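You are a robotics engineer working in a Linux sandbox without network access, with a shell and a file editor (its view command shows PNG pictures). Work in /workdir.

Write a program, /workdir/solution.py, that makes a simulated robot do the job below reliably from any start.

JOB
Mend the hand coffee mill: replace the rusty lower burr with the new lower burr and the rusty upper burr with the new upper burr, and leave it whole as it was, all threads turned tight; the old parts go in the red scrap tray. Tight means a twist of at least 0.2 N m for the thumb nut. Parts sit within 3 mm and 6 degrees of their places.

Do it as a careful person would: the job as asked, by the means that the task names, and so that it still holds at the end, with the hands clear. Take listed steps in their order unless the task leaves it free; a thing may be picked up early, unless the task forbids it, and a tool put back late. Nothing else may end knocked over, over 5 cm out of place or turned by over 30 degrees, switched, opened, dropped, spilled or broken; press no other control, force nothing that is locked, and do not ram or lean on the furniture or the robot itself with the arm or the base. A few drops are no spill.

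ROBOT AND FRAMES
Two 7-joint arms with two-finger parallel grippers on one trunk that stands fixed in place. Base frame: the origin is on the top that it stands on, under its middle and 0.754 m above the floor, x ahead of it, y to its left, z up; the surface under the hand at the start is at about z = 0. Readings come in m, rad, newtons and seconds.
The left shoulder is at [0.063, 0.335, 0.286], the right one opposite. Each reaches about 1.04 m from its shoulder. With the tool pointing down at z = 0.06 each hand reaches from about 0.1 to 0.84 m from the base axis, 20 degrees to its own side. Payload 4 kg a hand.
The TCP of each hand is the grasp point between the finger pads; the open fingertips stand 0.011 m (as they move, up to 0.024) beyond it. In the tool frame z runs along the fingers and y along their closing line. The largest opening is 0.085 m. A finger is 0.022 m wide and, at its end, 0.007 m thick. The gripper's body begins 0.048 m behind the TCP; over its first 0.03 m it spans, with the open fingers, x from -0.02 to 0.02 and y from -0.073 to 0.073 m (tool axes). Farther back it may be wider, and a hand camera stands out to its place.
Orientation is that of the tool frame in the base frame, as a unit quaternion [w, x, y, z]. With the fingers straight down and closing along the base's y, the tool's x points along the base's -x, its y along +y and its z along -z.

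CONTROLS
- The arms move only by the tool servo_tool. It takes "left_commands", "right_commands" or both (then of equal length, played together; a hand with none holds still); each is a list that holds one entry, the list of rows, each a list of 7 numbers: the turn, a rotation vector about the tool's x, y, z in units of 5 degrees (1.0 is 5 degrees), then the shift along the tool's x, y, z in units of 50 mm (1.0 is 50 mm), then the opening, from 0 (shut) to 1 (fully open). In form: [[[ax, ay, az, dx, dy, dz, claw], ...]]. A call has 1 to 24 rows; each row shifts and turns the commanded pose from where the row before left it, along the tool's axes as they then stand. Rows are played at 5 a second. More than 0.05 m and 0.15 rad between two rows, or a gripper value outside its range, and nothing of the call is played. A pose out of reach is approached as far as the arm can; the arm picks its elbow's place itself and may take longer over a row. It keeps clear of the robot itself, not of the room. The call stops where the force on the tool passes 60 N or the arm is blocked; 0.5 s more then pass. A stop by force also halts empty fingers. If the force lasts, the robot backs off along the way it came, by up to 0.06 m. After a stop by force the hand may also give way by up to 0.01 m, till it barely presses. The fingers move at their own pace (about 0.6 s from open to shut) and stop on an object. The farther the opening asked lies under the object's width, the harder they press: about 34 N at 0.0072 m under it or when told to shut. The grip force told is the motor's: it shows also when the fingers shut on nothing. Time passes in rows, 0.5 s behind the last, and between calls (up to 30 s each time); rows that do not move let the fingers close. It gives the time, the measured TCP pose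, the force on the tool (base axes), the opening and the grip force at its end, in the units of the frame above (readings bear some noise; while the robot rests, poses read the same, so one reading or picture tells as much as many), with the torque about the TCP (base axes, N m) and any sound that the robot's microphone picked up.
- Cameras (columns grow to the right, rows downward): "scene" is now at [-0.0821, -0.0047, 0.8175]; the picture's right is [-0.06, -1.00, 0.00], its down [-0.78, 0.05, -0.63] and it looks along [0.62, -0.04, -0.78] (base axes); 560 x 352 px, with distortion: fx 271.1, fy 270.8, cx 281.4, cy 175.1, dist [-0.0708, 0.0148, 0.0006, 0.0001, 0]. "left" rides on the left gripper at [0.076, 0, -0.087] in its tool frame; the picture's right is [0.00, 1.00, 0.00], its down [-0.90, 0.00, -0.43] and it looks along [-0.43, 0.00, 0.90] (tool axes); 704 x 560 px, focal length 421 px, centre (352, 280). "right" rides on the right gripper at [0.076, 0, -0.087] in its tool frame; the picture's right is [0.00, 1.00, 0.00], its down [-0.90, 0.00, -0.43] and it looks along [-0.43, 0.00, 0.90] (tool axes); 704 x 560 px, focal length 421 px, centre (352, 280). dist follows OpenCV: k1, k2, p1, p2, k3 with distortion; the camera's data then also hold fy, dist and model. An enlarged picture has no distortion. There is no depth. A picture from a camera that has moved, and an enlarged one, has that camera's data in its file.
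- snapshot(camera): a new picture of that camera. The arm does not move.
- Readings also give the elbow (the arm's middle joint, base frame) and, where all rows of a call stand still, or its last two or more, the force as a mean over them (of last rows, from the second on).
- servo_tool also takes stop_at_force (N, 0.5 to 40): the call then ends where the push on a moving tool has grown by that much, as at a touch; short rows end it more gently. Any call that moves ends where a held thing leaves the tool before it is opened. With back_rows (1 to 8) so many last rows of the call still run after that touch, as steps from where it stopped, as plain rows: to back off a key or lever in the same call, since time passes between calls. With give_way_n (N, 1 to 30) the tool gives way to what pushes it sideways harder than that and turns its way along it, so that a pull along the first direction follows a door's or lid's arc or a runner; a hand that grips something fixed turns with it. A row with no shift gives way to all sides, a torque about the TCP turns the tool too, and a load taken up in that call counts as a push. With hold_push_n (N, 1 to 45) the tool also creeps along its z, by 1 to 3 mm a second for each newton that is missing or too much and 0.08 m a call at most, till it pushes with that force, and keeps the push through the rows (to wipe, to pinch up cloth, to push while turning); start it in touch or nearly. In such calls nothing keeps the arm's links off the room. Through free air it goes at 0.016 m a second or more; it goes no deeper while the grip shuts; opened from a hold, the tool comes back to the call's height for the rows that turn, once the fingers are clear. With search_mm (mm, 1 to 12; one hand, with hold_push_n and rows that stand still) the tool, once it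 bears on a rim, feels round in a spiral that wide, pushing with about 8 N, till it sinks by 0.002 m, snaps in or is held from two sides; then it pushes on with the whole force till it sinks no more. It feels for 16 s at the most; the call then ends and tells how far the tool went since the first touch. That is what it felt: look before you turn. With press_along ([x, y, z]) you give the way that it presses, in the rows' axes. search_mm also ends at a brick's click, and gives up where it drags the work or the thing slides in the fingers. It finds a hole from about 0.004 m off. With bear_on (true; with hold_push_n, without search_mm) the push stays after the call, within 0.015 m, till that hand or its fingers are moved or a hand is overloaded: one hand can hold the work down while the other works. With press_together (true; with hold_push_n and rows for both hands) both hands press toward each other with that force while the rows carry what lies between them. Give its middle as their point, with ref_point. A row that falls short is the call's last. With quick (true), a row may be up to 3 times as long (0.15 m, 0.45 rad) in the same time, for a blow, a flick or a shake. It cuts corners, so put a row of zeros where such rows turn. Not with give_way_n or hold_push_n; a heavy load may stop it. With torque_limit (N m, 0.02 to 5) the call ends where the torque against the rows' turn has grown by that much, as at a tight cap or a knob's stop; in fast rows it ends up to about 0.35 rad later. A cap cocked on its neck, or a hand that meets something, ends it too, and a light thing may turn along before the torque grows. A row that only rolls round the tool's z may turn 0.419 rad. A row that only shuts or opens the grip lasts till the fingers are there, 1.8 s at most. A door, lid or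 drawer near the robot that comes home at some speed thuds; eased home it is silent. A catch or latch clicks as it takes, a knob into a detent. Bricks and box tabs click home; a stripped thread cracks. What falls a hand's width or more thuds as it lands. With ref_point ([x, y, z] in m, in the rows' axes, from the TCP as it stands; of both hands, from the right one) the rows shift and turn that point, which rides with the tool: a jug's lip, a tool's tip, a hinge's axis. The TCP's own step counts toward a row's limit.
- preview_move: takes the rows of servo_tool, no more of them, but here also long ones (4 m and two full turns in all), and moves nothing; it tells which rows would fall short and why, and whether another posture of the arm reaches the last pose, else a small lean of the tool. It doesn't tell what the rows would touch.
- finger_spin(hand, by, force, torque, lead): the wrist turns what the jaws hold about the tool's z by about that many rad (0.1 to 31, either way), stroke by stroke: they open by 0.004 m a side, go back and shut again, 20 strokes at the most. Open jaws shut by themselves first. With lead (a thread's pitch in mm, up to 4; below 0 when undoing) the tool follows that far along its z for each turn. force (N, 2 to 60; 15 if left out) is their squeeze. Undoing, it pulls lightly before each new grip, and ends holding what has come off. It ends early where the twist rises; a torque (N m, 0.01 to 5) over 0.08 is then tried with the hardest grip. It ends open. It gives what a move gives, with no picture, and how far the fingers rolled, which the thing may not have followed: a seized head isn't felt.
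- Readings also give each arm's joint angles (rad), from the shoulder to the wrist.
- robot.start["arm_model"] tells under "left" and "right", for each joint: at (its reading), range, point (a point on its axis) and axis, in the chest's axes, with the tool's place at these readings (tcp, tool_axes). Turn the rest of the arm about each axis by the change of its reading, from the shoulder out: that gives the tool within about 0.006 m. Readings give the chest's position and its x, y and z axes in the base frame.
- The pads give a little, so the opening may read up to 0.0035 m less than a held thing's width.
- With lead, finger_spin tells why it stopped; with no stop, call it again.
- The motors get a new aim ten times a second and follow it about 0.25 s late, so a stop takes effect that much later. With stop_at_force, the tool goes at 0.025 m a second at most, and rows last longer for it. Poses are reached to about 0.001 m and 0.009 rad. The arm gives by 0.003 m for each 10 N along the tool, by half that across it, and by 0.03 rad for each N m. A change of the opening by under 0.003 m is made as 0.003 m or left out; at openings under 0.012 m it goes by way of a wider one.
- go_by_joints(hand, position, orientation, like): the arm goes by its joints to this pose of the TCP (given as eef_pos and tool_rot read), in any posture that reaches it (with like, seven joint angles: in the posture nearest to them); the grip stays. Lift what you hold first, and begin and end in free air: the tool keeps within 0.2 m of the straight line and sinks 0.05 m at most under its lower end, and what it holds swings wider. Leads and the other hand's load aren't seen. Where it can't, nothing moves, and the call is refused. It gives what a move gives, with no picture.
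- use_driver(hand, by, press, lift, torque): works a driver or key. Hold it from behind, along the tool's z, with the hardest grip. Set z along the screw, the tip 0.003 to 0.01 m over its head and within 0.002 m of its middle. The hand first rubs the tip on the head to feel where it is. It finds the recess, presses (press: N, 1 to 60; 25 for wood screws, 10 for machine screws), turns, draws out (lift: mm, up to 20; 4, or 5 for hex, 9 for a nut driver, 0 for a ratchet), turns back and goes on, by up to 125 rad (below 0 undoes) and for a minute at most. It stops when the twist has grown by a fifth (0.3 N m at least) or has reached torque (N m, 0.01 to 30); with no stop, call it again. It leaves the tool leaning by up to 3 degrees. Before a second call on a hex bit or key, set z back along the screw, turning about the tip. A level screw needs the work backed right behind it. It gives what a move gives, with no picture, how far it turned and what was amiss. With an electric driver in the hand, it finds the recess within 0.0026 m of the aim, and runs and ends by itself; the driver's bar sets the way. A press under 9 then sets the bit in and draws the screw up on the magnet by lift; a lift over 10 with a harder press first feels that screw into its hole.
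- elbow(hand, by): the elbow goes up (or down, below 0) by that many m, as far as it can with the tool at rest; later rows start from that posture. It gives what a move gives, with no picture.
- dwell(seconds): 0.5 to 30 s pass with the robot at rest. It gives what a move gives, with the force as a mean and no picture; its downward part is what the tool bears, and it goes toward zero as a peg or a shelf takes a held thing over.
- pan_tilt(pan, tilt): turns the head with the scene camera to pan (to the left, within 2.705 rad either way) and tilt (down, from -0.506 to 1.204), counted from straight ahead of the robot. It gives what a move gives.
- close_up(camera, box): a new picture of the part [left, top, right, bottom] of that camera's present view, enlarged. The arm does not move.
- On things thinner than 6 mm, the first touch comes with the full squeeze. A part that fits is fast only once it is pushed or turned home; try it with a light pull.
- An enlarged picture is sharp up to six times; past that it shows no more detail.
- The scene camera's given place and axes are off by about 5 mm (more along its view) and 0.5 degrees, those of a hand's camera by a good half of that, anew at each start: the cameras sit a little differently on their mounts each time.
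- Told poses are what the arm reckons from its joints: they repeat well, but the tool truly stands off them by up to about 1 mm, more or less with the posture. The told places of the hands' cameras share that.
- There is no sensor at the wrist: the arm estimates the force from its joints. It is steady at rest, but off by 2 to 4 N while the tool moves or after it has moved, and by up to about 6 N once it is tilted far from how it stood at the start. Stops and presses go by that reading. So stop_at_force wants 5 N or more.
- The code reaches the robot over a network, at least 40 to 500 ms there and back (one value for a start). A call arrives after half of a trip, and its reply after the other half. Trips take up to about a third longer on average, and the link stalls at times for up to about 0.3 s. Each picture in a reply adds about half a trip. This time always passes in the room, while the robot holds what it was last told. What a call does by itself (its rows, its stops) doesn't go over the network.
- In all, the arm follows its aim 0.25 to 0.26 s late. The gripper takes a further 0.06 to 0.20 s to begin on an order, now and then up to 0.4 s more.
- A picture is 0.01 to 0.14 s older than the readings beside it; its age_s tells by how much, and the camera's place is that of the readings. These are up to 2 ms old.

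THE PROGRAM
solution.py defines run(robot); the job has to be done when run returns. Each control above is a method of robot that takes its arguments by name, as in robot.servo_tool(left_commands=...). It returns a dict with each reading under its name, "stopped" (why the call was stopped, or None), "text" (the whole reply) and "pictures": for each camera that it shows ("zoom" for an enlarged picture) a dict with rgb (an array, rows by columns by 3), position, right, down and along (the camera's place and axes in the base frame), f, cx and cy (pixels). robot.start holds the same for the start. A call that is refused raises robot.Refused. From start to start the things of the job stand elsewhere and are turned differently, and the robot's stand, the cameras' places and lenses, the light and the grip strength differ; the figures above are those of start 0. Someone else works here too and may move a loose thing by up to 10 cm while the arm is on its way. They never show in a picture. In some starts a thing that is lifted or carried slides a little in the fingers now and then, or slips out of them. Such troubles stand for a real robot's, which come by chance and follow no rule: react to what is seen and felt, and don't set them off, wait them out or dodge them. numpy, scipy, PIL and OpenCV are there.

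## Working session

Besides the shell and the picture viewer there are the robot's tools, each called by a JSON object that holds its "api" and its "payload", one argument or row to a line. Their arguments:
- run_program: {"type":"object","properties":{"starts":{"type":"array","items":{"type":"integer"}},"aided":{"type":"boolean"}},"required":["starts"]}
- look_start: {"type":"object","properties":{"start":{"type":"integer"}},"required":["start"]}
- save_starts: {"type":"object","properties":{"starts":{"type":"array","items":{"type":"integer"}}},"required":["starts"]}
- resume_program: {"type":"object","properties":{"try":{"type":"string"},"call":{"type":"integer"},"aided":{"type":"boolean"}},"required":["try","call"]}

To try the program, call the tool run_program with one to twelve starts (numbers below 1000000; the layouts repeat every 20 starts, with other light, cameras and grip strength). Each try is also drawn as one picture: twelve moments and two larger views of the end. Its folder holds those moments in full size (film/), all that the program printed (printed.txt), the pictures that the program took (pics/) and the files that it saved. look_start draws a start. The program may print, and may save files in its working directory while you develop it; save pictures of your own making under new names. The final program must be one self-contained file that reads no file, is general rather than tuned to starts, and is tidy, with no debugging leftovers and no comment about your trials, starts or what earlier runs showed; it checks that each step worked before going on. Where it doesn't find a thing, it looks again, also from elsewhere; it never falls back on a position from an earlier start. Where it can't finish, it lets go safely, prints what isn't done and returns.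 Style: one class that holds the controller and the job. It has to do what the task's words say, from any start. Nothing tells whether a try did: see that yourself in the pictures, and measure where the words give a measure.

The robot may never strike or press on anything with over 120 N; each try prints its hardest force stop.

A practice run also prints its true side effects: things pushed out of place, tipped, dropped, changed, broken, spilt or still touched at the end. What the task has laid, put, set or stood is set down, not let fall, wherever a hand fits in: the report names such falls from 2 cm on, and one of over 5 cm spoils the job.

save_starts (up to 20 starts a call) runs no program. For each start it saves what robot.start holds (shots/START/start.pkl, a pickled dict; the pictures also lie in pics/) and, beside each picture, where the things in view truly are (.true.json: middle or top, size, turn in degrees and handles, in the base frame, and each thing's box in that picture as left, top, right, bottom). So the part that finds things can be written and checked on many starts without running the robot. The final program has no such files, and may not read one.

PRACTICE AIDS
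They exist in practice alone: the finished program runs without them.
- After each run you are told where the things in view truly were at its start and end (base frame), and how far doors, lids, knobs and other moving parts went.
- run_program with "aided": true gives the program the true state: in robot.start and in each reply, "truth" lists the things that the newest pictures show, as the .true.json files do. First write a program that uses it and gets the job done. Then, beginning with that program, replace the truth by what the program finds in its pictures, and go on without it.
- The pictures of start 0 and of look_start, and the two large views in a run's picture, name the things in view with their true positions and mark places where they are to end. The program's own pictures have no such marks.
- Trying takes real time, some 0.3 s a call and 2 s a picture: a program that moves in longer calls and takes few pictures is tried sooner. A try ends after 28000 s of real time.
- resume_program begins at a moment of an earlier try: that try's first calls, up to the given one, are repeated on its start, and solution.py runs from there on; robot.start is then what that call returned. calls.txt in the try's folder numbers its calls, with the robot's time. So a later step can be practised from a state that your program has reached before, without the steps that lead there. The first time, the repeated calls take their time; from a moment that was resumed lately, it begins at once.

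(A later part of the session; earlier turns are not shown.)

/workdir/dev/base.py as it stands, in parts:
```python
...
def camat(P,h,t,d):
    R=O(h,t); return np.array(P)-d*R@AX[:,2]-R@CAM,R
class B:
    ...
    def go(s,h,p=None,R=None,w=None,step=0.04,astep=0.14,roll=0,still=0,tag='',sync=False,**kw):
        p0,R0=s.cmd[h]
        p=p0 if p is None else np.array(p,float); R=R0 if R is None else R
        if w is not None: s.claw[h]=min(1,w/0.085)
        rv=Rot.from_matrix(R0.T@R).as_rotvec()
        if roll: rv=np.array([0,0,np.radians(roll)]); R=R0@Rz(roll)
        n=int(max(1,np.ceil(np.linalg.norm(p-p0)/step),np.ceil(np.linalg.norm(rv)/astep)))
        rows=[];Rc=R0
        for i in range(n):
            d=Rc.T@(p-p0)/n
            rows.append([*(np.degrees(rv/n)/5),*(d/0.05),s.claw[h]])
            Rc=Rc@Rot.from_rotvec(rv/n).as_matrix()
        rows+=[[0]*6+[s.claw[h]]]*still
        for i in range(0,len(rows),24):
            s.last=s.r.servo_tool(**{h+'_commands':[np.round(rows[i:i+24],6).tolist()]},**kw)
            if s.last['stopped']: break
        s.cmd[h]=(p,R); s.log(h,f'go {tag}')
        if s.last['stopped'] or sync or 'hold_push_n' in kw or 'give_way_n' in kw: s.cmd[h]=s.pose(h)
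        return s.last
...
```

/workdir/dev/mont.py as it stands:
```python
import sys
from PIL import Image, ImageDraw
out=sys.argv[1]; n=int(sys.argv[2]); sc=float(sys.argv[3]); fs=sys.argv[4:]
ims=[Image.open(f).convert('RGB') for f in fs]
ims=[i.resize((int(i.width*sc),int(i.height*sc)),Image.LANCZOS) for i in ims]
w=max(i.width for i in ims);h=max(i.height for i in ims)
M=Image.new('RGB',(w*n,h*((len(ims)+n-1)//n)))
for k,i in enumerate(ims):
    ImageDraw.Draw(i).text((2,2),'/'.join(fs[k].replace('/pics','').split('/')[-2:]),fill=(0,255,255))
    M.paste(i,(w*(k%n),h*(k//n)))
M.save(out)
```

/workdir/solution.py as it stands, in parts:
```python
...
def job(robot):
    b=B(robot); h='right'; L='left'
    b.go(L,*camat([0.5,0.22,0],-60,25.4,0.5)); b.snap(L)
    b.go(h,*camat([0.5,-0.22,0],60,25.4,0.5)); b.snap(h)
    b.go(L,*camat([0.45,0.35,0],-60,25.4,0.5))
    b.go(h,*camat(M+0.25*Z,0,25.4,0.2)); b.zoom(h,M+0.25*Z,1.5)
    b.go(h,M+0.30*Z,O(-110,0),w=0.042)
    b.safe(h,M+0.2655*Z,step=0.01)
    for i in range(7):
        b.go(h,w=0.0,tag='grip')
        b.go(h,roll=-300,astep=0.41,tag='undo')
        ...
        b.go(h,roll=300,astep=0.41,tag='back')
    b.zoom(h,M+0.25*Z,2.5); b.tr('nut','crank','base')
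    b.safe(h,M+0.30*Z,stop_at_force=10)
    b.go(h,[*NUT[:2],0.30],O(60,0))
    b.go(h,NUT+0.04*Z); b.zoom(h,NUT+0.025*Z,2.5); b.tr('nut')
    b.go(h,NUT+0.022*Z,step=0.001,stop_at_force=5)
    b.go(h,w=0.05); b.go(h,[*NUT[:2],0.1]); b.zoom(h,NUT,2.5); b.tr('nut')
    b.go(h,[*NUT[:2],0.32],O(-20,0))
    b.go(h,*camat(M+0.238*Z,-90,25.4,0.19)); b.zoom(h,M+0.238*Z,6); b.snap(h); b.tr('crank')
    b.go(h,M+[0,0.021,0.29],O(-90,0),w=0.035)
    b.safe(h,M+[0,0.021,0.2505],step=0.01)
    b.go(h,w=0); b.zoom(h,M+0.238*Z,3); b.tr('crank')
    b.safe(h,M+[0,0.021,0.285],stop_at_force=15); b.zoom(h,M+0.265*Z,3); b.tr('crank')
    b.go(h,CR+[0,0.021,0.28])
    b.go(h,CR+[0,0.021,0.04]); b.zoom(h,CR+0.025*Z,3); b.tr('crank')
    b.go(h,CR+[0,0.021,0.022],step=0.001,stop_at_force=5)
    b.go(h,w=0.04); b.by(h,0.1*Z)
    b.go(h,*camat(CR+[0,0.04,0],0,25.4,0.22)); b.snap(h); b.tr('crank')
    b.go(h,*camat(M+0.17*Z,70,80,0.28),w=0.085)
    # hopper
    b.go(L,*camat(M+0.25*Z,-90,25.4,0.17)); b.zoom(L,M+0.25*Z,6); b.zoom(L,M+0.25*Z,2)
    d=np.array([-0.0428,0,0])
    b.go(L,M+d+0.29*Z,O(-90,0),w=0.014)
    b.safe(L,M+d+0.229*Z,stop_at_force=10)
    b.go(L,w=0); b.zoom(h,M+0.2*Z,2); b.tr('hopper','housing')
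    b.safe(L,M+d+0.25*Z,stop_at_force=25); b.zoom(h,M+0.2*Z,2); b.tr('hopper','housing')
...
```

{"api": "run_program", "payload": {
  "starts": [0],
  "aided": true
}}

```text
start 0: the program ran to its end; ended at 126 s after 49 calls; force stops 0; side effects: mill base is still touched; picture: runs/005_start0/film.png
truly, at the start (base frame, m): new lower burr middle [0.486, -0.175, 0.019], turned 176.0 degrees; new upper burr middle [0.545, -0.25, 0.023], turned 90.0 degrees; burr housing middle [0.505, 0.02, 0.139], turned 90.0 degrees; bean hopper middle [0.505, 0.02, 0.191], turned 90.0 degrees; mill crank middle [0.505, 0.064, 0.246], turned 90.0 degrees; thumb nut middle [0.505, 0.02, 0.247], turned 90.0 degrees; rusty upper burr middle [0.505, 0.02, 0.14], turned 90.0 degrees; mill scrap top [0.545, 0.275, 0.016], turned 90.0 degrees; coffee mill leaflet middle [0.175, 0.02, 0.133], turned 90.0 degrees; coffee mill base middle [0.508, 0.02, 0.131], turned 90.0 degrees
truly, at the end (base frame, m): new lower burr middle [0.486, -0.175, 0.019], turned 176.0 degrees; new upper burr middle [0.545, -0.25, 0.023], turned 90.0 degrees; burr housing middle [0.504, 0.02, 0.139], turned 90.0 degrees; bean hopper middle [0.504, 0.02, 0.191], turned 90.0 degrees; mill crank middle [0.499, 0.064, 0.245], turned 96.0 degrees; thumb nut middle [0.396, -0.09, 0.021], turned 24.0 degrees; rusty upper burr middle [0.505, 0.02, 0.14], turned 90.0 degrees; mill scrap top [0.545, 0.275, 0.016], turned 90.0 degrees; coffee mill base middle [0.507, 0.02, 0.131], turned 90.0 degrees; oak work board middle [0.48, 0.02, 0.006], turned 90.0 degrees; red scrap tray middle [0.545, 0.275, 0.025], turned 90.0 degrees; coffee mill leaflet middle [0.175, 0.02, 0.133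], turned 90.0 degrees
0.024, 0.042]
r go  t 104.4 rt 352 p [0.3947, -0.0894, 0.0413] e [-0.3  0.6  7.3] [ 0.2 -0.   0.2] F [-1.0, -0.4, 1.7] T [-0.03, -0.23, 0.01] w 0.0276 g 33.9 j [0.3, 0.7, -0.4, 2.0, 0.5, 0.6, -0.0] ["stopped in row 14 (right hand): the force on the tool changed by as much as was asked; the commanded pose now lies on the row's line, as far along as the tool got"]
r go  t 106.0 rt 357 p [0.3947, -0.0894, 0.0412] e [ 0.   0.  -0.1] [0. 0. 0.] F [-1.0, -0.3, 1.5] T [-0.05, -0.24, 0.01] w 0.0496 g 0.1 j [0.3, 0.7, -0.4, 2.0, 0.5, 0.6, -0.0] []
r go  t 107.4 rt 359 p [0.3949, -0.0901, 0.1005] e [-0.1 -0.1  0.5] [ 0.1 -0.2 -0. ] F [1.2, 0.8, -0.2] T [-0.24, 0.15, -0.03] w 0.0496 g 0.1 j [0.3, 0.6, -0.5, 1.9, 0.4, 0.7, 0.1] []
   TRUE thumb nut [0.396, -0.09, 0.021] 24.0 0 [0.012, 0.03]
r go  t 111.0 rt 364 p [0.395, -0.0898, 0.3207] e [0.  0.2 0.7] [ 0.2 -0.  -0.3] F [-0.3, -0.1, -1.1] T [-0.06, -0.07, -0.11] w 0.0496 g 0.1 j [0.4, 0.3, -0.3, 1.5, 0.1, 1.4, -1.0] []
r go  t 114.4 rt 369 p [0.4948, 0.036, 0.3161] e [-10.2 -15.3  -0.7] [2.4 1.6 6.5] F [1.0, 0.3, 2.3] T [-0.02, 0.13, -0.1] w 0.0496 g 0.0 j [0.9, 0.9, 0.4, 0.4, 0.0, 2.1, -2.1] ['right hand out of reach, approached as far as the arm can: row 10 (row 10: joint 6 at its end (1 is at the shoulder); short by 0.019 m and 0.122 rad)']
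   TRUE mill crank [0.504, 0.064, 0.244] 92.0 3 [0.219, 0.269]
r go  t 117.8 rt 374 p [0.4951, 0.0274, 0.2892] e [ -9.9 -13.6  -0.8] [2.1 1.6 6.6] F [-1.3, 1.3, 0.0] T [-0.29, -0.24, -0.06] w 0.0348 g 0.1 j [0.8, 0.6, 0.3, 1.0, -0.2, 1.5, -2.0] []
r go  t 119.5 rt 378 p [0.4978, 0.0282, 0.2579] e [ -7.2 -12.8   7.4] [2.3 0.6 6.5] F [3.4, 0.0, 11.9] T [-0.3, -0.44, 0.05] w 0.0364 g 2.8 j [0.8, 0.6, 0.3, 1.1, -0.2, 1.4, -2.0] []
r go  t 121.1 rt 387 p [0.503, 0.0286, 0.2617] e [ -2.  -12.4  11.2] [ 2.7 -0.2  6.9] F [12.3, 1.7, 14.4] T [-0.18, -0.49, 0.02] w 0.0076 g 33.5 j [0.8, 0.6, 0.3, 1.1, -0.2, 1.4, -2.0] []
   TRUE mill crank [0.503, 0.064, 0.245] 93.0 2 [0.221, 0.268]
r go  t 123.9 rt 404 p [0.5025, 0.0286, 0.262] e [ -2.5 -12.4 -23. ] [2.5 0.1 7.1] F [9.0, 2.4, -3.1] T [-0.1, -0.3, 0.03] w 0.0076 g 33.0 j [0.8, 0.6, 0.3, 1.1, -0.2, 1.4, -2.0] ["stopped in row 1 (right hand): the force on the tool changed by as much as was asked; the commanded pose now lies on the row's line, as far along as the tool got"]
ABORT stopped in row 1 (right hand): the force on the tool changed by as much as was asked; the commanded pose now lies on the row's line, as far along as the tool got
```

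```bash
cd /workdir/runs/005_start0; head -36 printed.txt | cut -c1-215
```

```text
l go  t 4.0 rt 4 p [0.4848, 0.247, 0.388] e [ 0.4 -0.  -0.8] [-0.1  0.1  0.1] F [-0.3, 0.9, 0.1] T [0.13, 0.04, 0.16] w 0.0853 g 0.1 j [0.2, 0.1, 0.4, 1.6, -0.5, 1.3, 1.3] []
r go  t 8.8 rt 10 p [0.485, -0.2477, 0.3893] e [ 0.6 -0.7  0.5] [ 0.   0.4 -0.3] F [0.6, -1.2, -2.5] T [0.14, -0.06, -0.06] w 0.0853 g 0.0 j [0.1, 0.1, 0.2, 1.6, -0.4, 1.3, 1.2] []
l go  t 12.0 rt 14 p [0.4349, 0.3769, 0.3888] e [ 0.5 -0.1 -0. ] [-0.  -0.1 -0.1] F [-1.0, 0.7, 0.1] T [0.08, -0.07, 0.06] w 0.0853 g 0.0 j [-0.0, 0.1, 0.5, 1.6, -0.5, 1.5, 1.6] []
r go  t 15.1 rt 18 p [0.4741, 0.0208, 0.3399] e [0.4 0.8 1.1] [-0.  -0.  -0.4] F [1.4, -1.7, -3.6] T [0.0, -0.15, 0.1] w 0.0853 g 0.0 j [1.4, 0.4, 0.8, 1.4, 0.0, 1.1, -0.7] []
r go  t 19.6 rt 24 p [0.5047, 0.0196, 0.3] e [-0.3 -0.4  0. ] [ 0.1  0.1 -0.1] F [-0.4, 0.5, 0.2] T [-0.19, -0.12, -0.01] w 0.0423 g 0.1 j [1.1, 0.8, 1.0, 1.0, -0.6, 1.6, -2.2] []
r go  t 21.4 rt 26 p [0.5046, 0.02, 0.2659] e [-0.4  0.   0.4] [0.1 0.1 0. ] F [-0.3, -0.7, 1.0] T [-0.01, -0.12, 0.06] w 0.0423 g 0.0 j [1.1, 0.8, 1.0, 1.1, -0.6, 1.6, -2.2] []
r go grip t 23.4 rt 35 p [0.5042, 0.02, 0.2665] e [-0.8  0.   1. ] [0.2 0.1 0. ] F [-1.9, -0.2, 2.2] T [-0.01, 0.07, 0.04] w 0.0281 g 34.0 j [1.1, 0.8, 1.0, 1.1, -0.6, 1.6, -2.2] []
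r go undo t 29.0 rt 72 p [0.504, 0.0205, 0.2678] e [-1.   0.5  2.3] [0.1 0.2 0.4] F [-3.7, -0.2, 5.3] T [-0.19, -0.1, -0.02] w 0.0281 g 33.9 j [0.3, 0.8, -1.0, 1.0, 0.7, 1.6, 2.2] []
r go open t 30.6 rt 79 p [0.505, 0.0203, 0.2668] e [0.  0.3 0.3] [ 0.1  0.2 -0. ] F [-0.2, 0.6, 0.0] T [-0.24, -0.1, 0.01] w 0.042 g 0.1 j [0.3, 0.8, -1.0, 1.0, 0.7, 1.6, 2.2] []
r go back t 36.1 rt 86 p [0.5046, 0.0202, 0.2668] e [-0.4  0.2  0.3] [ 0.3  0.  -0.4] F [0.4, -0.1, -0.8] T [-0.1, 0.03, 0.0] w 0.042 g 0.1 j [1.1, 0.8, 1.1, 1.1, -0.7, 1.6, -2.1] []
r go grip t 38.2 rt 94 p [0.5044, 0.0205, 0.2672] e [-0.6  0.5  0.7] [ 0.3  0.2 -0.1] F [-0.7, 0.2, -0.4] T [0.0, 0.14, -0.01] w 0.0276 g 34.2 j [1.1, 0.8, 1.1, 1.1, -0.7, 1.6, -2.1] []
r go undo t 43.6 rt 130 p [0.5043, 0.0204, 0.2687] e [-0.7  0.4  2.2] [ 0.1 -0.1  0.1] F [-5.3, 0.1, 2.3] T [-0.45, -0.23, 0.02] w 0.0276 g 34.4 j [0.2, 0.9, -1.2, 1.0, 0.8, 1.6, 2.2] []
r go open t 45.2 rt 137 p [0.5051, 0.0201, 0.2681] e [0.1 0.1 0.6] [ 0.  -0.1  0.1] F [0.1, 0.9, -0.5] T [-0.29, 0.0, 0.02] w 0.042 g 0.0 j [0.2, 0.9, -1.2, 1.0, 0.8, 1.6, 2.2] []
r go back t 50.7 rt 143 p [0.5047, 0.0198, 0.2684] e [-0.3 -0.2  0.9] [ 0.3  0.  -0.4] F [0.9, -1.2, -0.7] T [0.12, 0.04, -0.05] w 0.042 g 0.1 j [1.1, 0.8, 1.1, 1.1, -0.7, 1.6, -2.2] []
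r go grip t 52.8 rt 151 p [0.5043, 0.0198, 0.2682] e [-0.7 -0.2  0.7] [ 0.2  0.1 -0.1] F [-0.8, -1.6, -0.2] T [0.25, -0.02, -0.05] w 0.0276 g 33.8 j [1.1, 0.8, 1.1, 1.1, -0.7, 1.6, -2.2] []
r go undo t 58.4 rt 186 p [0.5041, 0.0204, 0.2696] e [-0.9  0.4  2.1] [0.1 0.2 0.1] F [-3.1, 0.3, 2.0] T [-0.17, -0.05, -0.08] w 0.0276 g 34.3 j [0.3, 0.8, -1.0, 1.0, 0.7, 1.6, 2.2] []
r go open t 60.0 rt 192 p [0.5051, 0.0199, 0.2693] e [ 0.1 -0.1  0.8] [-0.   0.2  0.2] F [1.6, -0.6, -0.1] T [-0.11, 0.18, -0.05] w 0.042 g 0.2 j [0.3, 0.8, -1.0, 1.0, 0.7, 1.6, 2.2] []
r go back t 65.7 rt 199 p [0.5048, 0.0203, 0.2688] e [-0.2  0.3  0.3] [ 0.1  0.1 -0.1] F [0.0, -0.2, -0.1] T [-0.04, -0.13, -0.13] w 0.042 g 0.1 j [1.1, 0.8, 1.1, 1.1, -0.7, 1.6, -2.1] []
r go grip t 67.5 rt 205 p [0.5044, 0.0203, 0.2693] e [-0.6  0.3  0.8] [0.2 0.1 0. ] F [-1.7, 0.7, 0.4] T [-0.06, 0.0, -0.15] w 0.0276 g 34.3 j [1.1, 0.8, 1.1, 1.1, -0.7, 1.6, -2.1] []
r go undo t 73.1 rt 241 p [0.5044, 0.0205, 0.2706] e [-0.6  0.5  2.1] [ 0.  -0.1  0.3] F [-3.0, -1.1, 1.0] T [-0.2, 0.13, -0.11] w 0.0276 g 34.0 j [0.3, 0.8, -1.0, 1.0, 0.7, 1.6, 2.2] []
r go pull t 74.5 rt 250 p [0.5044, 0.0206, 0.2706] e [-0.6  0.6 -1.4] [-0.1 -0.   0.4] F [-2.8, -0.3, -5.1] T [-0.18, 0.02, -0.1] w 0.0276 g 34.0 j [0.3, 0.8, -1.0, 1.0, 0.7, 1.6, 2.2] []
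r go open t 76.0 rt 255 p [0.5049, 0.0204, 0.2702] e [-0.1  0.4  0.7] [-0.2 -0.  -0.1] F [0.3, -0.9, -0.7] T [0.05, -0.04, 0.01] w 0.042 g 0.0 j [0.3, 0.8, -1.0, 1.0, 0.7, 1.6, 2.2] []
r go back t 81.6 rt 262 p [0.5045, 0.021, 0.2703] e [-0.5  1.   0.8] [ 0.2 -0.1 -0.1] F [0.1, 0.2, -2.0] T [-0.07, -0.01, 0.01] w 0.042 g 0.1 j [1.1, 0.8, 1.1, 1.1, -0.7, 1.6, -2.1] []
r go grip t 83.6 rt 270 p [0.5045, 0.0203, 0.2705] e [-0.5  0.3  1. ] [0.3 0.  0. ] F [0.1, 1.2, 0.5] T [0.02, 0.14, -0.04] w 0.0276 g 34.1 j [1.1, 0.8, 1.1, 1.1, -0.7, 1.6, -2.1] []
r go undo t 89.2 rt 306 p [0.5046, 0.0205, 0.272] e [-0.4  0.5  2.5] [0.2 0.1 0.6] F [-0.9, 0.1, 3.2] T [-0.15, 0.15, 0.03] w 0.0276 g 34.2 j [0.3, 0.8, -1.0, 1.0, 0.7, 1.6, 2.2] []
r go pull t 90.6 rt 315 p [0.5046, 0.02, 0.2735] e [-0.4  0.   0.5] [0.2 0.1 0.2] F [-0.5, -0.2, -1.2] T [-0.15, 0.02, 0.02] w 0.0276 g 33.9 j [0.3, 0.8, -1.0, 1.0, 0.7, 1.6, 2.2] []
   TRUE mill crank [0.504, 0.064, 0.244] 92.0 3 [0.219, 0.269]
   TRUE thumb nut [0.506, 0.02, 0.254] 151.0 0 [0.244, 0.263]
   TRUE coffee mill base [0.508, 0.02, 0.131] 90.0 0 [0.012, 0.25]
r go  t 93.3 rt 327 p [0.5044, 0.0207, 0.3007] e [-0.6  0.7  0.7] [0.2 0.  0.1] F [0.6, 1.0, -2.5] T [-0.22, 0.17, -0.04] w 0.0276 g 34.1 j [0.3, 0.8, -1.0, 0.9, 0.7, 1.7, 2.3] []
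r go  t 97.7 rt 335 p [0.395, -0.0898, 0.3004] e [0.  0.2 0.4] [ 0.2 -0.   0.2] F [1.1, 0.1, -0.4] T [-0.1, 0.08, -0.11] w 0.0276 g 33.9 j [0.2, 0.3, -0.6, 1.6, 0.2, 1.3, 0.2] []
r go  t 100.0 rt 340 p [0.3948, -0.0888, 0.0525] e [-0.2  1.2  0.5] [ 0.2 -0.   0.2] F [0.0, -0.2, -0.2] T [-0.01, -0.16, -0.03] w 0.0276 g 33.8 j [0.3, 0.7, -0.4, 2.0, 0.5, 0.6, -0.0] []
   TRUE thumb nut [0.396, -0.09, 0.033] 24.0 0 [0.024, 0.042]
r go  t 104.4 rt 352 p [0.3947, -0.0894, 0.0413] e [-0.3  0.6  7.3] [ 0.2 -0.   0.2] F [-1.0, -0.4, 1.7] T [-0.03, -0.23, 0.01] w 0.0276 g 33.9 j [0.3, 0.7, -0.4, 2.0, 0.5, 0.6, -0.0] ["stopped in row 14 (right hand
r go  t 106.0 rt 357 p [0.3947, -0.0894, 0.0412] e [ 0.   0.  -0.1] [0. 0. 0.] F [-1.0, -0.3, 1.5] T [-0.05, -0.24, 0.01] w 0.0496 g 0.1 j [0.3, 0.7, -0.4, 2.0, 0.5, 0.6, -0.0] []
r go  t 107.4 rt 359 p [0.3949, -0.0901, 0.1005] e [-0.1 -0.1  0.5] [ 0.1 -0.2 -0. ] F [1.2, 0.8, -0.2] T [-0.24, 0.15, -0.03] w 0.0496 g 0.1 j [0.3, 0.6, -0.5, 1.9, 0.4, 0.7, 0.1] []
```

```bash
cd /workdir; sed -n 36,44p runs/005_start0/calls.txt
python3 - <<'E'
b=open('dev/base.py').read()
s=open('solution.py').read()[len(b):]
b=b.replace("if s.last['stopped'] or sync","if 'out of reach' in s.last['text'] or 'short by' in s.last['text'] or s.last['stopped'] or sync")
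open('dev/base.py','w').write(b)
i=s.index("    b.go(L,*camat([0.5,0.22,0]"); j=s.index("    b.go(h,*camat(M+0.238*Z")
s=s[:i]+s[j:]
s=s.replace("camat(M+0.238*Z,-90,25.4,0.19)","camat(M+0.238*Z,0,25.4,0.19)").replace("camat(CR+[0,0.04,0],0,25.4,0.22)","camat(CR+[0,0.04,0],0,0,0.22)")
open('solution.py','w').write(b+s)
E
```

```text
36 106.0 s servo_tool
37 107.4 s servo_tool
38 107.8 s close_up
39 111.0 s servo_tool
40 114.4 s servo_tool
41 114.9 s close_up
42 115.6 s snapshot
43 117.8 s servo_tool
44 119.5 s servo_tool
```

{"api": "resume_program", "payload": {
  "try": "005_start0",
  "call": 39,
  "aided": true
}}

```text
start 0: the program ran to its end; ended at 295 s after 97 calls; force stops 0; side effects: none; picture: runs/006_start0/film.png
truly, at the start (base frame, m): new lower burr middle [0.486, -0.175, 0.019], turned 176.0 degrees; new upper burr middle [0.545, -0.25, 0.023], turned 90.0 degrees; burr housing middle [0.505, 0.02, 0.139], turned 90.0 degrees; bean hopper middle [0.505, 0.02, 0.191], turned 90.0 degrees; mill crank middle [0.505, 0.064, 0.246], turned 90.0 degrees; thumb nut middle [0.505, 0.02, 0.247], turned 90.0 degrees; rusty upper burr middle [0.505, 0.02, 0.14], turned 90.0 degrees; mill scrap top [0.545, 0.275, 0.016], turned 90.0 degrees; coffee mill leaflet middle [0.175, 0.02, 0.133], turned 90.0 degrees; coffee mill base middle [0.508, 0.02, 0.131], turned 90.0 degrees
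truly, at the end (base frame, m): new lower burr middle [0.486, -0.175, 0.019], turned 176.0 degrees; new upper burr middle [0.545, -0.25, 0.023], turned 90.0 degrees; burr housing middle [0.416, 0.302, 0.047], turned 93.0 degrees; bean hopper middle [0.415, 0.171, 0.039], turned 92.0 degrees; mill crank middle [0.396, -0.217, 0.033], turned 90.0 degrees; thumb nut middle [0.396, -0.09, 0.021], turned 24.0 degrees; rusty lower burr middle [0.546, 0.303, 0.023], turned 89.0 degrees; rusty upper burr middle [0.545, 0.247, 0.027], turned 90.0 degrees; mill scrap top [0.546, 0.292, 0.016], turned 90.0 degrees; coffee mill base middle [0.508, 0.02, 0.131], turned 90.0 degrees; oak work board middle [0.48, 0.02, 0.006], turned 90.0 degrees; coffee mill leaflet middle [0.175, 0.02, 0.133], turned 90.0 degrees; red scrap tray middle [0.546, 0.292, 0.025], turned 90.0 degrees; icing tip middle [0.13, -0.28, 0.019], turned 99.0 degrees
1.1, 0.4, -0.3] T [0.19, -0.1, 0.12] w 0.054 g 33.7 j [0.2, 0.7, 0.1, 1.8, -1.3, 1.0, 2.4] []
   TRUE rusty lower burr [0.506, 0.02, 0.123] 90.0 0 [0.116, 0.129]
   TRUE rusty upper burr [0.545, 0.234, 0.027] 90.0 0 [0.016, 0.038]
l go  t 266.8 rt 364 p [0.5062, 0.0258, 0.2815] e [ 1.2 -0.7 -0.3] [-0.1  0.2 -0.2] F [-1.1, 1.0, -3.4] T [0.12, 0.08, -0.14] w 0.054 g 33.4 j [0.3, 0.5, 0.2, 1.7, -1.1, 1.2, 2.0] []
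   TRUE rusty lower burr [0.506, 0.02, 0.265] 90.0 0 [0.259, 0.272]
   TRUE rusty upper burr [0.545, 0.234, 0.027] 90.0 0 [0.016, 0.038]
   TRUE rusty lower burr [0.506, 0.02, 0.265] 90.0 0 [0.259, 0.272]
   TRUE rusty upper burr [0.545, 0.234, 0.027] 90.0 0 [0.016, 0.038]
l go  t 272.2 rt 378 p [0.5461, 0.302, 0.3] e [ 1.1 -1.5  0. ] [-0.1  0.2 -0.2] F [-2.4, 1.0, -3.7] T [0.1, -0.25, 0.17] w 0.054 g 33.7 j [-0.2, 0.6, 0.3, 1.4, -0.9, 1.7, 2.3] []
l go  t 274.4 rt 384 p [0.5455, 0.3025, 0.0777] e [ 0.5 -1.  -0.1] [-0.2  0.1 -0.1] F [-2.9, 0.9, -3.5] T [0.06, -0.15, 0.23] w 0.054 g 33.3 j [-0.3, 1.0, 0.3, 1.6, -1.0, 1.4, 2.6] []
l go  t 277.4 rt 390 p [0.5448, 0.3025, 0.0461] e [-0.2 -1.   0.3] [-0.1  0.2 -0.2] F [-2.2, 1.0, -3.3] T [0.06, -0.16, 0.29] w 0.054 g 33.8 j [-0.3, 1.0, 0.3, 1.6, -1.0, 1.3, 2.7] []
l go  t 280.7 rt 399 p [0.5449, 0.303, 0.0384] e [-0.1 -0.5  4.6] [-0.1  0.2 -0.2] F [-2.6, 0.8, -1.3] T [0.03, -0.12, 0.21] w 0.054 g 33.7 j [-0.3, 1.0, 0.3, 1.6, -1.0, 1.3, 2.7] ["stopped in row 11 (left hand): the force on the tool changed by as much as was asked; the commanded pose now lies on the row's line, as far along as the tool got"]
l go  t 286.6 rt 430 p [0.5449, 0.303, 0.0384] e [0. 0. 0.] [0. 0. 0.] F [-2.8, 0.7, -1.9] T [0.0, -0.35, 0.28] w 0.0588 g 0.0 j [-0.3, 1.0, 0.3, 1.6, -1.0, 1.3, 2.7] []
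l go  t 288.3 rt 438 p [0.5448, 0.3027, 0.1393] e [-0.1 -0.3  0.9] [0.2 0.  0.1] F [-1.1, 0.3, -2.3] T [0.06, 0.06, 0.02] w 0.0648 g 0.1 j [-0.2, 0.8, 0.3, 1.6, -1.0, 1.4, 2.5] []
   TRUE rusty lower burr [0.546, 0.303, 0.023] 89.0 0 [0.016, 0.029]
   TRUE rusty upper burr [0.545, 0.247, 0.027] 90.0 0 [0.016, 0.038]
   TRUE red scrap tray [0.546, 0.292, 0.025] 90.0 0 [0.012, 0.038]
l go  t 291.6 rt 443 p [0.5449, 0.3021, 0.298] e [ 0.  -0.9 -0.4] [0.  0.  0.1] F [-1.9, 0.1, -0.9] T [0.16, -0.02, 0.21] w 0.0648 g 0.0 j [-0.2, 0.6, 0.3, 1.4, -0.9, 1.7, 2.2] []
l go  t 294.1 rt 446 p [0.5064, 0.0251, 0.2918] e [ 1.4 -1.4 -1.5] [-0.   0.   0.1] F [-1.8, 0.6, -1.3] T [-0.12, -0.07, 0.15] w 0.0648 g 0.2 j [0.3, 0.5, 0.2, 1.7, -1.1, 1.2, 2.0] []
```

```bash
cd /workdir; sed -e 's/ T \[[^]]*\]//' -e 's/the force on the tool changed.*/FORCE/' runs/006_start0/printed.txt | cut -c1-200 | grep -E 'TRUE|stop|ABORT|reach|g 3'
```

```text
   TRUE mill crank [0.504, 0.064, 0.244] 92.0 3 [0.219, 0.269]
r go  t 122.6 rt 19 p [0.5048, 0.0413, 0.2499] e [-0.2  0.3 -0.6] [-0.4  0.2 -0.2] F [-1.4, 0.3, 0.5] w 0.014 g 33.9 j [0.7, 0.7, -0.0, 1.0, 0.0, 1.4, -2.3] []
   TRUE mill crank [0.506, 0.064, 0.244] 89.0 3 [0.22, 0.269]
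r go  t 125.6 rt 37 p [0.5058, 0.0408, 0.2841] e [ 0.8 -0.2 -0.9] [-0.5 -0.  -0. ] F [-0.6, -0.2, -2.5] w 0.014 g 33.7 j [0.7, 0.7, -0.0, 0.9, 0.0, 1.5, -2.3] []
   TRUE mill crank [0.507, 0.064, 0.278] 90.0 3 [0.253, 0.302]
r go  t 128.9 rt 45 p [0.3942, -0.2389, 0.2924] e [-0.8  0.1  0.4] [-0.4  0.1 -0.2] F [-1.5, 1.4, -0.5] w 0.014 g 34.0 j [0.3, 0.1, 0.1, 1.8, -0.0, 1.2, -1.8] []
r go  t 131.4 rt 50 p [0.3943, -0.2401, 0.0518] e [-0.7 -1.1 -0.2] [-0.4  0.1 -0. ] F [0.6, 0.5, 0.6] w 0.014 g 34.1 j [0.3, 0.5, 0.0, 2.2, -0.0, 0.4, -1.8] []
   TRUE mill crank [0.395, -0.217, 0.046] 90.0 3 [0.022, 0.071]
r go  t 136.6 rt 65 p [0.3948, -0.2401, 0.0384] e [-0.2 -1.1  4.4] [ 0.1  0.1 -0.2] F [0.3, -0.1, 1.3] w 0.014 g 33.9 j [0.3, 0.6, 0.0, 2.2, -0.0, 0.4, -1.8] ["stopped in row 18 (right hand): FORCE
   TRUE mill crank [0.396, -0.217, 0.033] 90.0 2 [0.009, 0.057]
l go  t 160.5 rt 107 p [0.462, 0.0208, 0.2289] e [-0.2  0.8 -0.1] [ 0.  -0.2 -0. ] F [-1.3, -0.5, 2.1] w 0.0044 g 30.7 j [0.8, 0.5, 0.2, 1.4, -0.1, 1.2, 1.0] []
   TRUE burr housing [0.505, 0.021, 0.139] 93.0 0 [0.104, 0.174]
   TRUE bean hopper [0.505, 0.021, 0.191] 92.0 0 [0.164, 0.218]
l go  t 163.2 rt 118 p [0.4622, 0.0209, 0.2503] e [0.  0.9 0.3] [ 0.  0. -0.] F [-0.3, 0.2, -1.9] w 0.0044 g 31.5 j [0.8, 0.5, 0.3, 1.4, -0.1, 1.3, 1.0] []
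   TRUE burr housing [0.505, 0.021, 0.139] 93.0 0 [0.104, 0.174]
   TRUE bean hopper [0.505, 0.022, 0.212] 92.0 0 [0.185, 0.239]
l go  t 165.6 rt 124 p [0.462, 0.021, 0.3303] e [-0.2  1.   0.3] [ 0.2  0.  -0. ] F [0.0, -0.7, 0.3] w 0.0044 g 31.2 j [0.8, 0.5, 0.3, 1.2, -0.1, 1.5, 1.0] []
   TRUE burr housing [0.505, 0.021, 0.139] 93.0 0 [0.104, 0.174]
   TRUE bean hopper [0.505, 0.022, 0.292] 92.0 0 [0.265, 0.319]
l go  t 168.9 rt 133 p [0.371, 0.1709, 0.332] e [-1.2  0.9  0. ] [-0.1 -0.1 -0. ] F [0.3, -0.4, -0.2] w 0.0044 g 30.7 j [0.7, 0.1, 0.3, 1.7, -0.0, 1.4, 1.1] []
l go  t 171.3 rt 138 p [0.3716, 0.1717, 0.0872] e [-0.6  1.7  0.2] [ 0.  -0.2 -0. ] F [-1.6, 0.9, -0.2] w 0.0044 g 30.9 j [0.6, 0.5, 0.2, 2.1, -0.2, 0.6, 1.3] []
l go  t 175.1 rt 148 p [0.3719, 0.1708, 0.0768] e [-0.3  0.8  4.8] [ 0.2  0.  -0. ] F [-1.5, 1.1, 1.9] w 0.0044 g 30.5 j [0.6, 0.5, 0.2, 2.1, -0.2, 0.5, 1.3] ["stopped in row 14 (left hand): FORCE
   TRUE bean hopper [0.415, 0.171, 0.039] 92.0 0 [0.012, 0.066]
l go  t 189.8 rt 177 p [0.505, 0.0269, 0.1802] e [ 0.   0.4 -0.1] [-0. -0. -0.] F [-2.2, -1.0, 0.2] w 0.054 g 34.6 j [0.3, 0.6, 0.2, 1.8, -1.2, 1.0, 2.3] []
   TRUE burr housing [0.505, 0.021, 0.139] 93.0 0 [0.104, 0.174]
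l go  t 193.6 rt 190 p [0.5049, 0.0266, 0.2332] e [-0.1  0.1 -0.1] [ 0.1 -0.1  0. ] F [-2.0, 0.0, -4.8] w 0.054 g 33.8 j [0.3, 0.5, 0.2, 1.8, -1.2, 1.1, 2.2] []
   TRUE new lower burr [0.486, -0.175, 0.019] 176.0 0 [0.012, 0.025]
   TRUE new upper burr [0.545, -0.25, 0.023] 90.0 0 [0.012, 0.034]
   TRUE burr housing [0.505, 0.021, 0.192] 93.0 0 [0.157, 0.227]
   TRUE rusty lower burr [0.506, 0.02, 0.123] 90.0 0 [0.116, 0.129]
   TRUE rusty upper burr [0.506, 0.02, 0.14] 90.0 0 [0.129, 0.151]
l go  t 195.9 rt 195 p [0.5046, 0.0276, 0.3433] e [-0.4  1.1  0. ] [ 0.2 -0.1 -0. ] F [-1.4, 0.2, -5.4] w 0.054 g 33.8 j [0.3, 0.4, 0.2, 1.6, -1.0, 1.3, 1.9] []
   TRUE burr housing [0.505, 0.022, 0.302] 93.0 0 [0.267, 0.337]
l go  t 200.7 rt 208 p [0.4155, 0.3077, 0.3451] e [ 0.5  1.2 -0.2] [-0. -0. -0.] F [-0.4, 0.6, -3.3] w 0.054 g 33.9 j [-0.2, 0.3, 0.4, 1.7, -0.8, 1.7, 2.4] []
l go  t 203.1 rt 213 p [0.415, 0.3066, 0.097] e [-0.   0.1 -1.3] [-0.  -0.1  0.1] F [-2.1, 0.4, -5.2] w 0.054 g 34.0 j [-0.3, 0.8, 0.4, 2.0, -1.0, 1.3, 2.9] []
l go  t 206.7 rt 224 p [0.4155, 0.3075, 0.0883] e [0.5 1.  5. ] [ 0.1 -0.1  0. ] F [-0.1, -0.2, -4.0] w 0.054 g 33.6 j [-0.3, 0.8, 0.3, 2.0, -1.0, 1.3, 2.9] ["stopped in row 13 (left hand): FORCE
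   TRUE burr housing [0.416, 0.302, 0.047] 93.0 0 [0.012, 0.082]
l go  t 222.4 rt 250 p [0.5044, 0.0293, 0.1676] e [-0.6 -0.2  0.8] [-0.2 -0.  -0.1] F [2.0, -0.2, -0.4] w 0.0252 g 33.6 j [0.2, 0.7, 0.2, 1.8, -1.3, 1.0, 2.4] []
   TRUE rusty lower burr [0.506, 0.02, 0.123] 90.0 0 [0.116, 0.129]
   TRUE rusty upper burr [0.505, 0.02, 0.14] 90.0 0 [0.129, 0.151]
l go  t 230.1 rt 283 p [0.5044, 0.0296, 0.2983] e [-0.6  0.1  0.5] [-0.1 -0.1 -0. ] F [-2.4, 0.2, -3.8] w 0.0252 g 34.1 j [0.3, 0.4, 0.2, 1.7, -1.1, 1.2, 2.0] []
   TRUE rusty lower burr [0.506, 0.02, 0.123] 90.0 0 [0.116, 0.129]
   TRUE rusty upper burr [0.505, 0.02, 0.271] 90.0 0 [0.26, 0.282]
   TRUE rusty lower burr [0.506, 0.02, 0.123] 90.0 0 [0.116, 0.129]
   TRUE rusty upper burr [0.505, 0.02, 0.271] 90.0 0 [0.26, 0.282]
l go  t 234.4 rt 293 p [0.5446, 0.2454, 0.2999] e [-0.4  0.9 -0.1] [-0.1 -0.1 -0. ] F [-1.3, 0.7, -2.8] w 0.0252 g 34.0 j [-0.1, 0.6, 0.3, 1.5, -0.9, 1.6, 2.2] []
l go  t 236.5 rt 297 p [0.5447, 0.2444, 0.0941] e [-0.3 -0.1  0.3] [-0.2 -0.2 -0. ] F [-1.0, 1.6, -2.4] w 0.0252 g 33.7 j [-0.2, 0.9, 0.3, 1.6, -1.1, 1.3, 2.6] []
l go  t 238.8 rt 301 p [0.5445, 0.2438, 0.062] e [-0.5 -0.7  0.2] [-0.2 -0.  -0.1] F [-0.4, 1.6, -4.1] w 0.0252 g 33.7 j [-0.2, 1.0, 0.2, 1.6, -1.1, 1.3, 2.7] []
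l go  t 242.0 rt 309 p [0.5445, 0.2439, 0.0546] e [-0.5 -0.6  4.8] [-0.1 -0.1 -0. ] F [-2.1, 0.6, -2.6] w 0.0252 g 33.8 j [-0.2, 1.0, 0.2, 1.6, -1.1, 1.3, 2.7] ["stopped in row 11 (left hand): FORCE
   TRUE rusty lower burr [0.506, 0.02, 0.123] 90.0 0 [0.116, 0.129]
   TRUE rusty upper burr [0.545, 0.234, 0.027] 90.0 0 [0.016, 0.038]
   TRUE red scrap tray [0.545, 0.275, 0.025] 90.0 0 [0.012, 0.038]
l go  t 257.9 rt 335 p [0.5054, 0.0258, 0.1387] e [ 0.4 -0.7  0.9] [-0.1  0.2 -0.2] F [-1.1, 0.4, -0.3] w 0.054 g 33.7 j [0.2, 0.7, 0.1, 1.8, -1.3, 1.0, 2.4] []
   TRUE rusty lower burr [0.506, 0.02, 0.123] 90.0 0 [0.116, 0.129]
   TRUE rusty upper burr [0.545, 0.234, 0.027] 90.0 0 [0.016, 0.038]
l go  t 266.8 rt 364 p [0.5062, 0.0258, 0.2815] e [ 1.2 -0.7 -0.3] [-0.1  0.2 -0.2] F [-1.1, 1.0, -3.4] w 0.054 g 33.4 j [0.3, 0.5, 0.2, 1.7, -1.1, 1.2, 2.0] []
   TRUE rusty lower burr [0.506, 0.02, 0.265] 90.0 0 [0.259, 0.272]
   TRUE rusty upper burr [0.545, 0.234, 0.027] 90.0 0 [0.016, 0.038]
   TRUE rusty lower burr [0.506, 0.02, 0.265] 90.0 0 [0.259, 0.272]
   TRUE rusty upper burr [0.545, 0.234, 0.027] 90.0 0 [0.016, 0.038]
l go  t 272.2 rt 378 p [0.5461, 0.302, 0.3] e [ 1.1 -1.5  0. ] [-0.1  0.2 -0.2] F [-2.4, 1.0, -3.7] w 0.054 g 33.7 j [-0.2, 0.6, 0.3, 1.4, -0.9, 1.7, 2.3] []
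l go  t 274.4 rt 384 p [0.5455, 0.3025, 0.0777] e [ 0.5 -1.  -0.1] [-0.2  0.1 -0.1] F [-2.9, 0.9, -3.5] w 0.054 g 33.3 j [-0.3, 1.0, 0.3, 1.6, -1.0, 1.4, 2.6] []
l go  t 277.4 rt 390 p [0.5448, 0.3025, 0.0461] e [-0.2 -1.   0.3] [-0.1  0.2 -0.2] F [-2.2, 1.0, -3.3] w 0.054 g 33.8 j [-0.3, 1.0, 0.3, 1.6, -1.0, 1.3, 2.7] []
l go  t 280.7 rt 399 p [0.5449, 0.303, 0.0384] e [-0.1 -0.5  4.6] [-0.1  0.2 -0.2] F [-2.6, 0.8, -1.3] w 0.054 g 33.7 j [-0.3, 1.0, 0.3, 1.6, -1.0, 1.3, 2.7] ["stopped in row 11 (left hand): FORCE
   TRUE rusty lower burr [0.546, 0.303, 0.023] 89.0 0 [0.016, 0.029]
   TRUE rusty upper burr [0.545, 0.247, 0.027] 90.0 0 [0.016, 0.038]
   TRUE red scrap tray [0.546, 0.292, 0.025] 90.0 0 [0.012, 0.038]
```

```bash
cd /workdir/runs/006_start0/pics; ls *.png | tr '\n' ' '; python3 /workdir/dev/mont.py /tmp/a.png 5 0.55 $(ls *.png | sed -n 2,21p);  python3 /workdir/dev/mont.py /tmp/b.png 5 0.55 $(ls *.png | sed -n 22,41p)
```

```text
057_zoom.png 058_right.png 063_zoom.png 066_zoom.png 069_zoom.png 075_right.png 079_zoom.png 080_zoom.png 085_zoom.png 087_zoom.png 089_left.png 090_right.png 098_left.png 101_left.png 102_zoom.png 107_left.png 109_zoom.png 111_left.png 112_right.png 113_zoom.png 121_left.png 124_zoom.png 129_left.png 130_zoom.png 132_zoom.png 133_zoom.png 134_zoom.png 142_left.png 146_zoom.png 150_left.png 151_zoom.png 154_zoom.png 155_zoom.png 156_zoom.png 164_left.png 167_zoom.png 
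```

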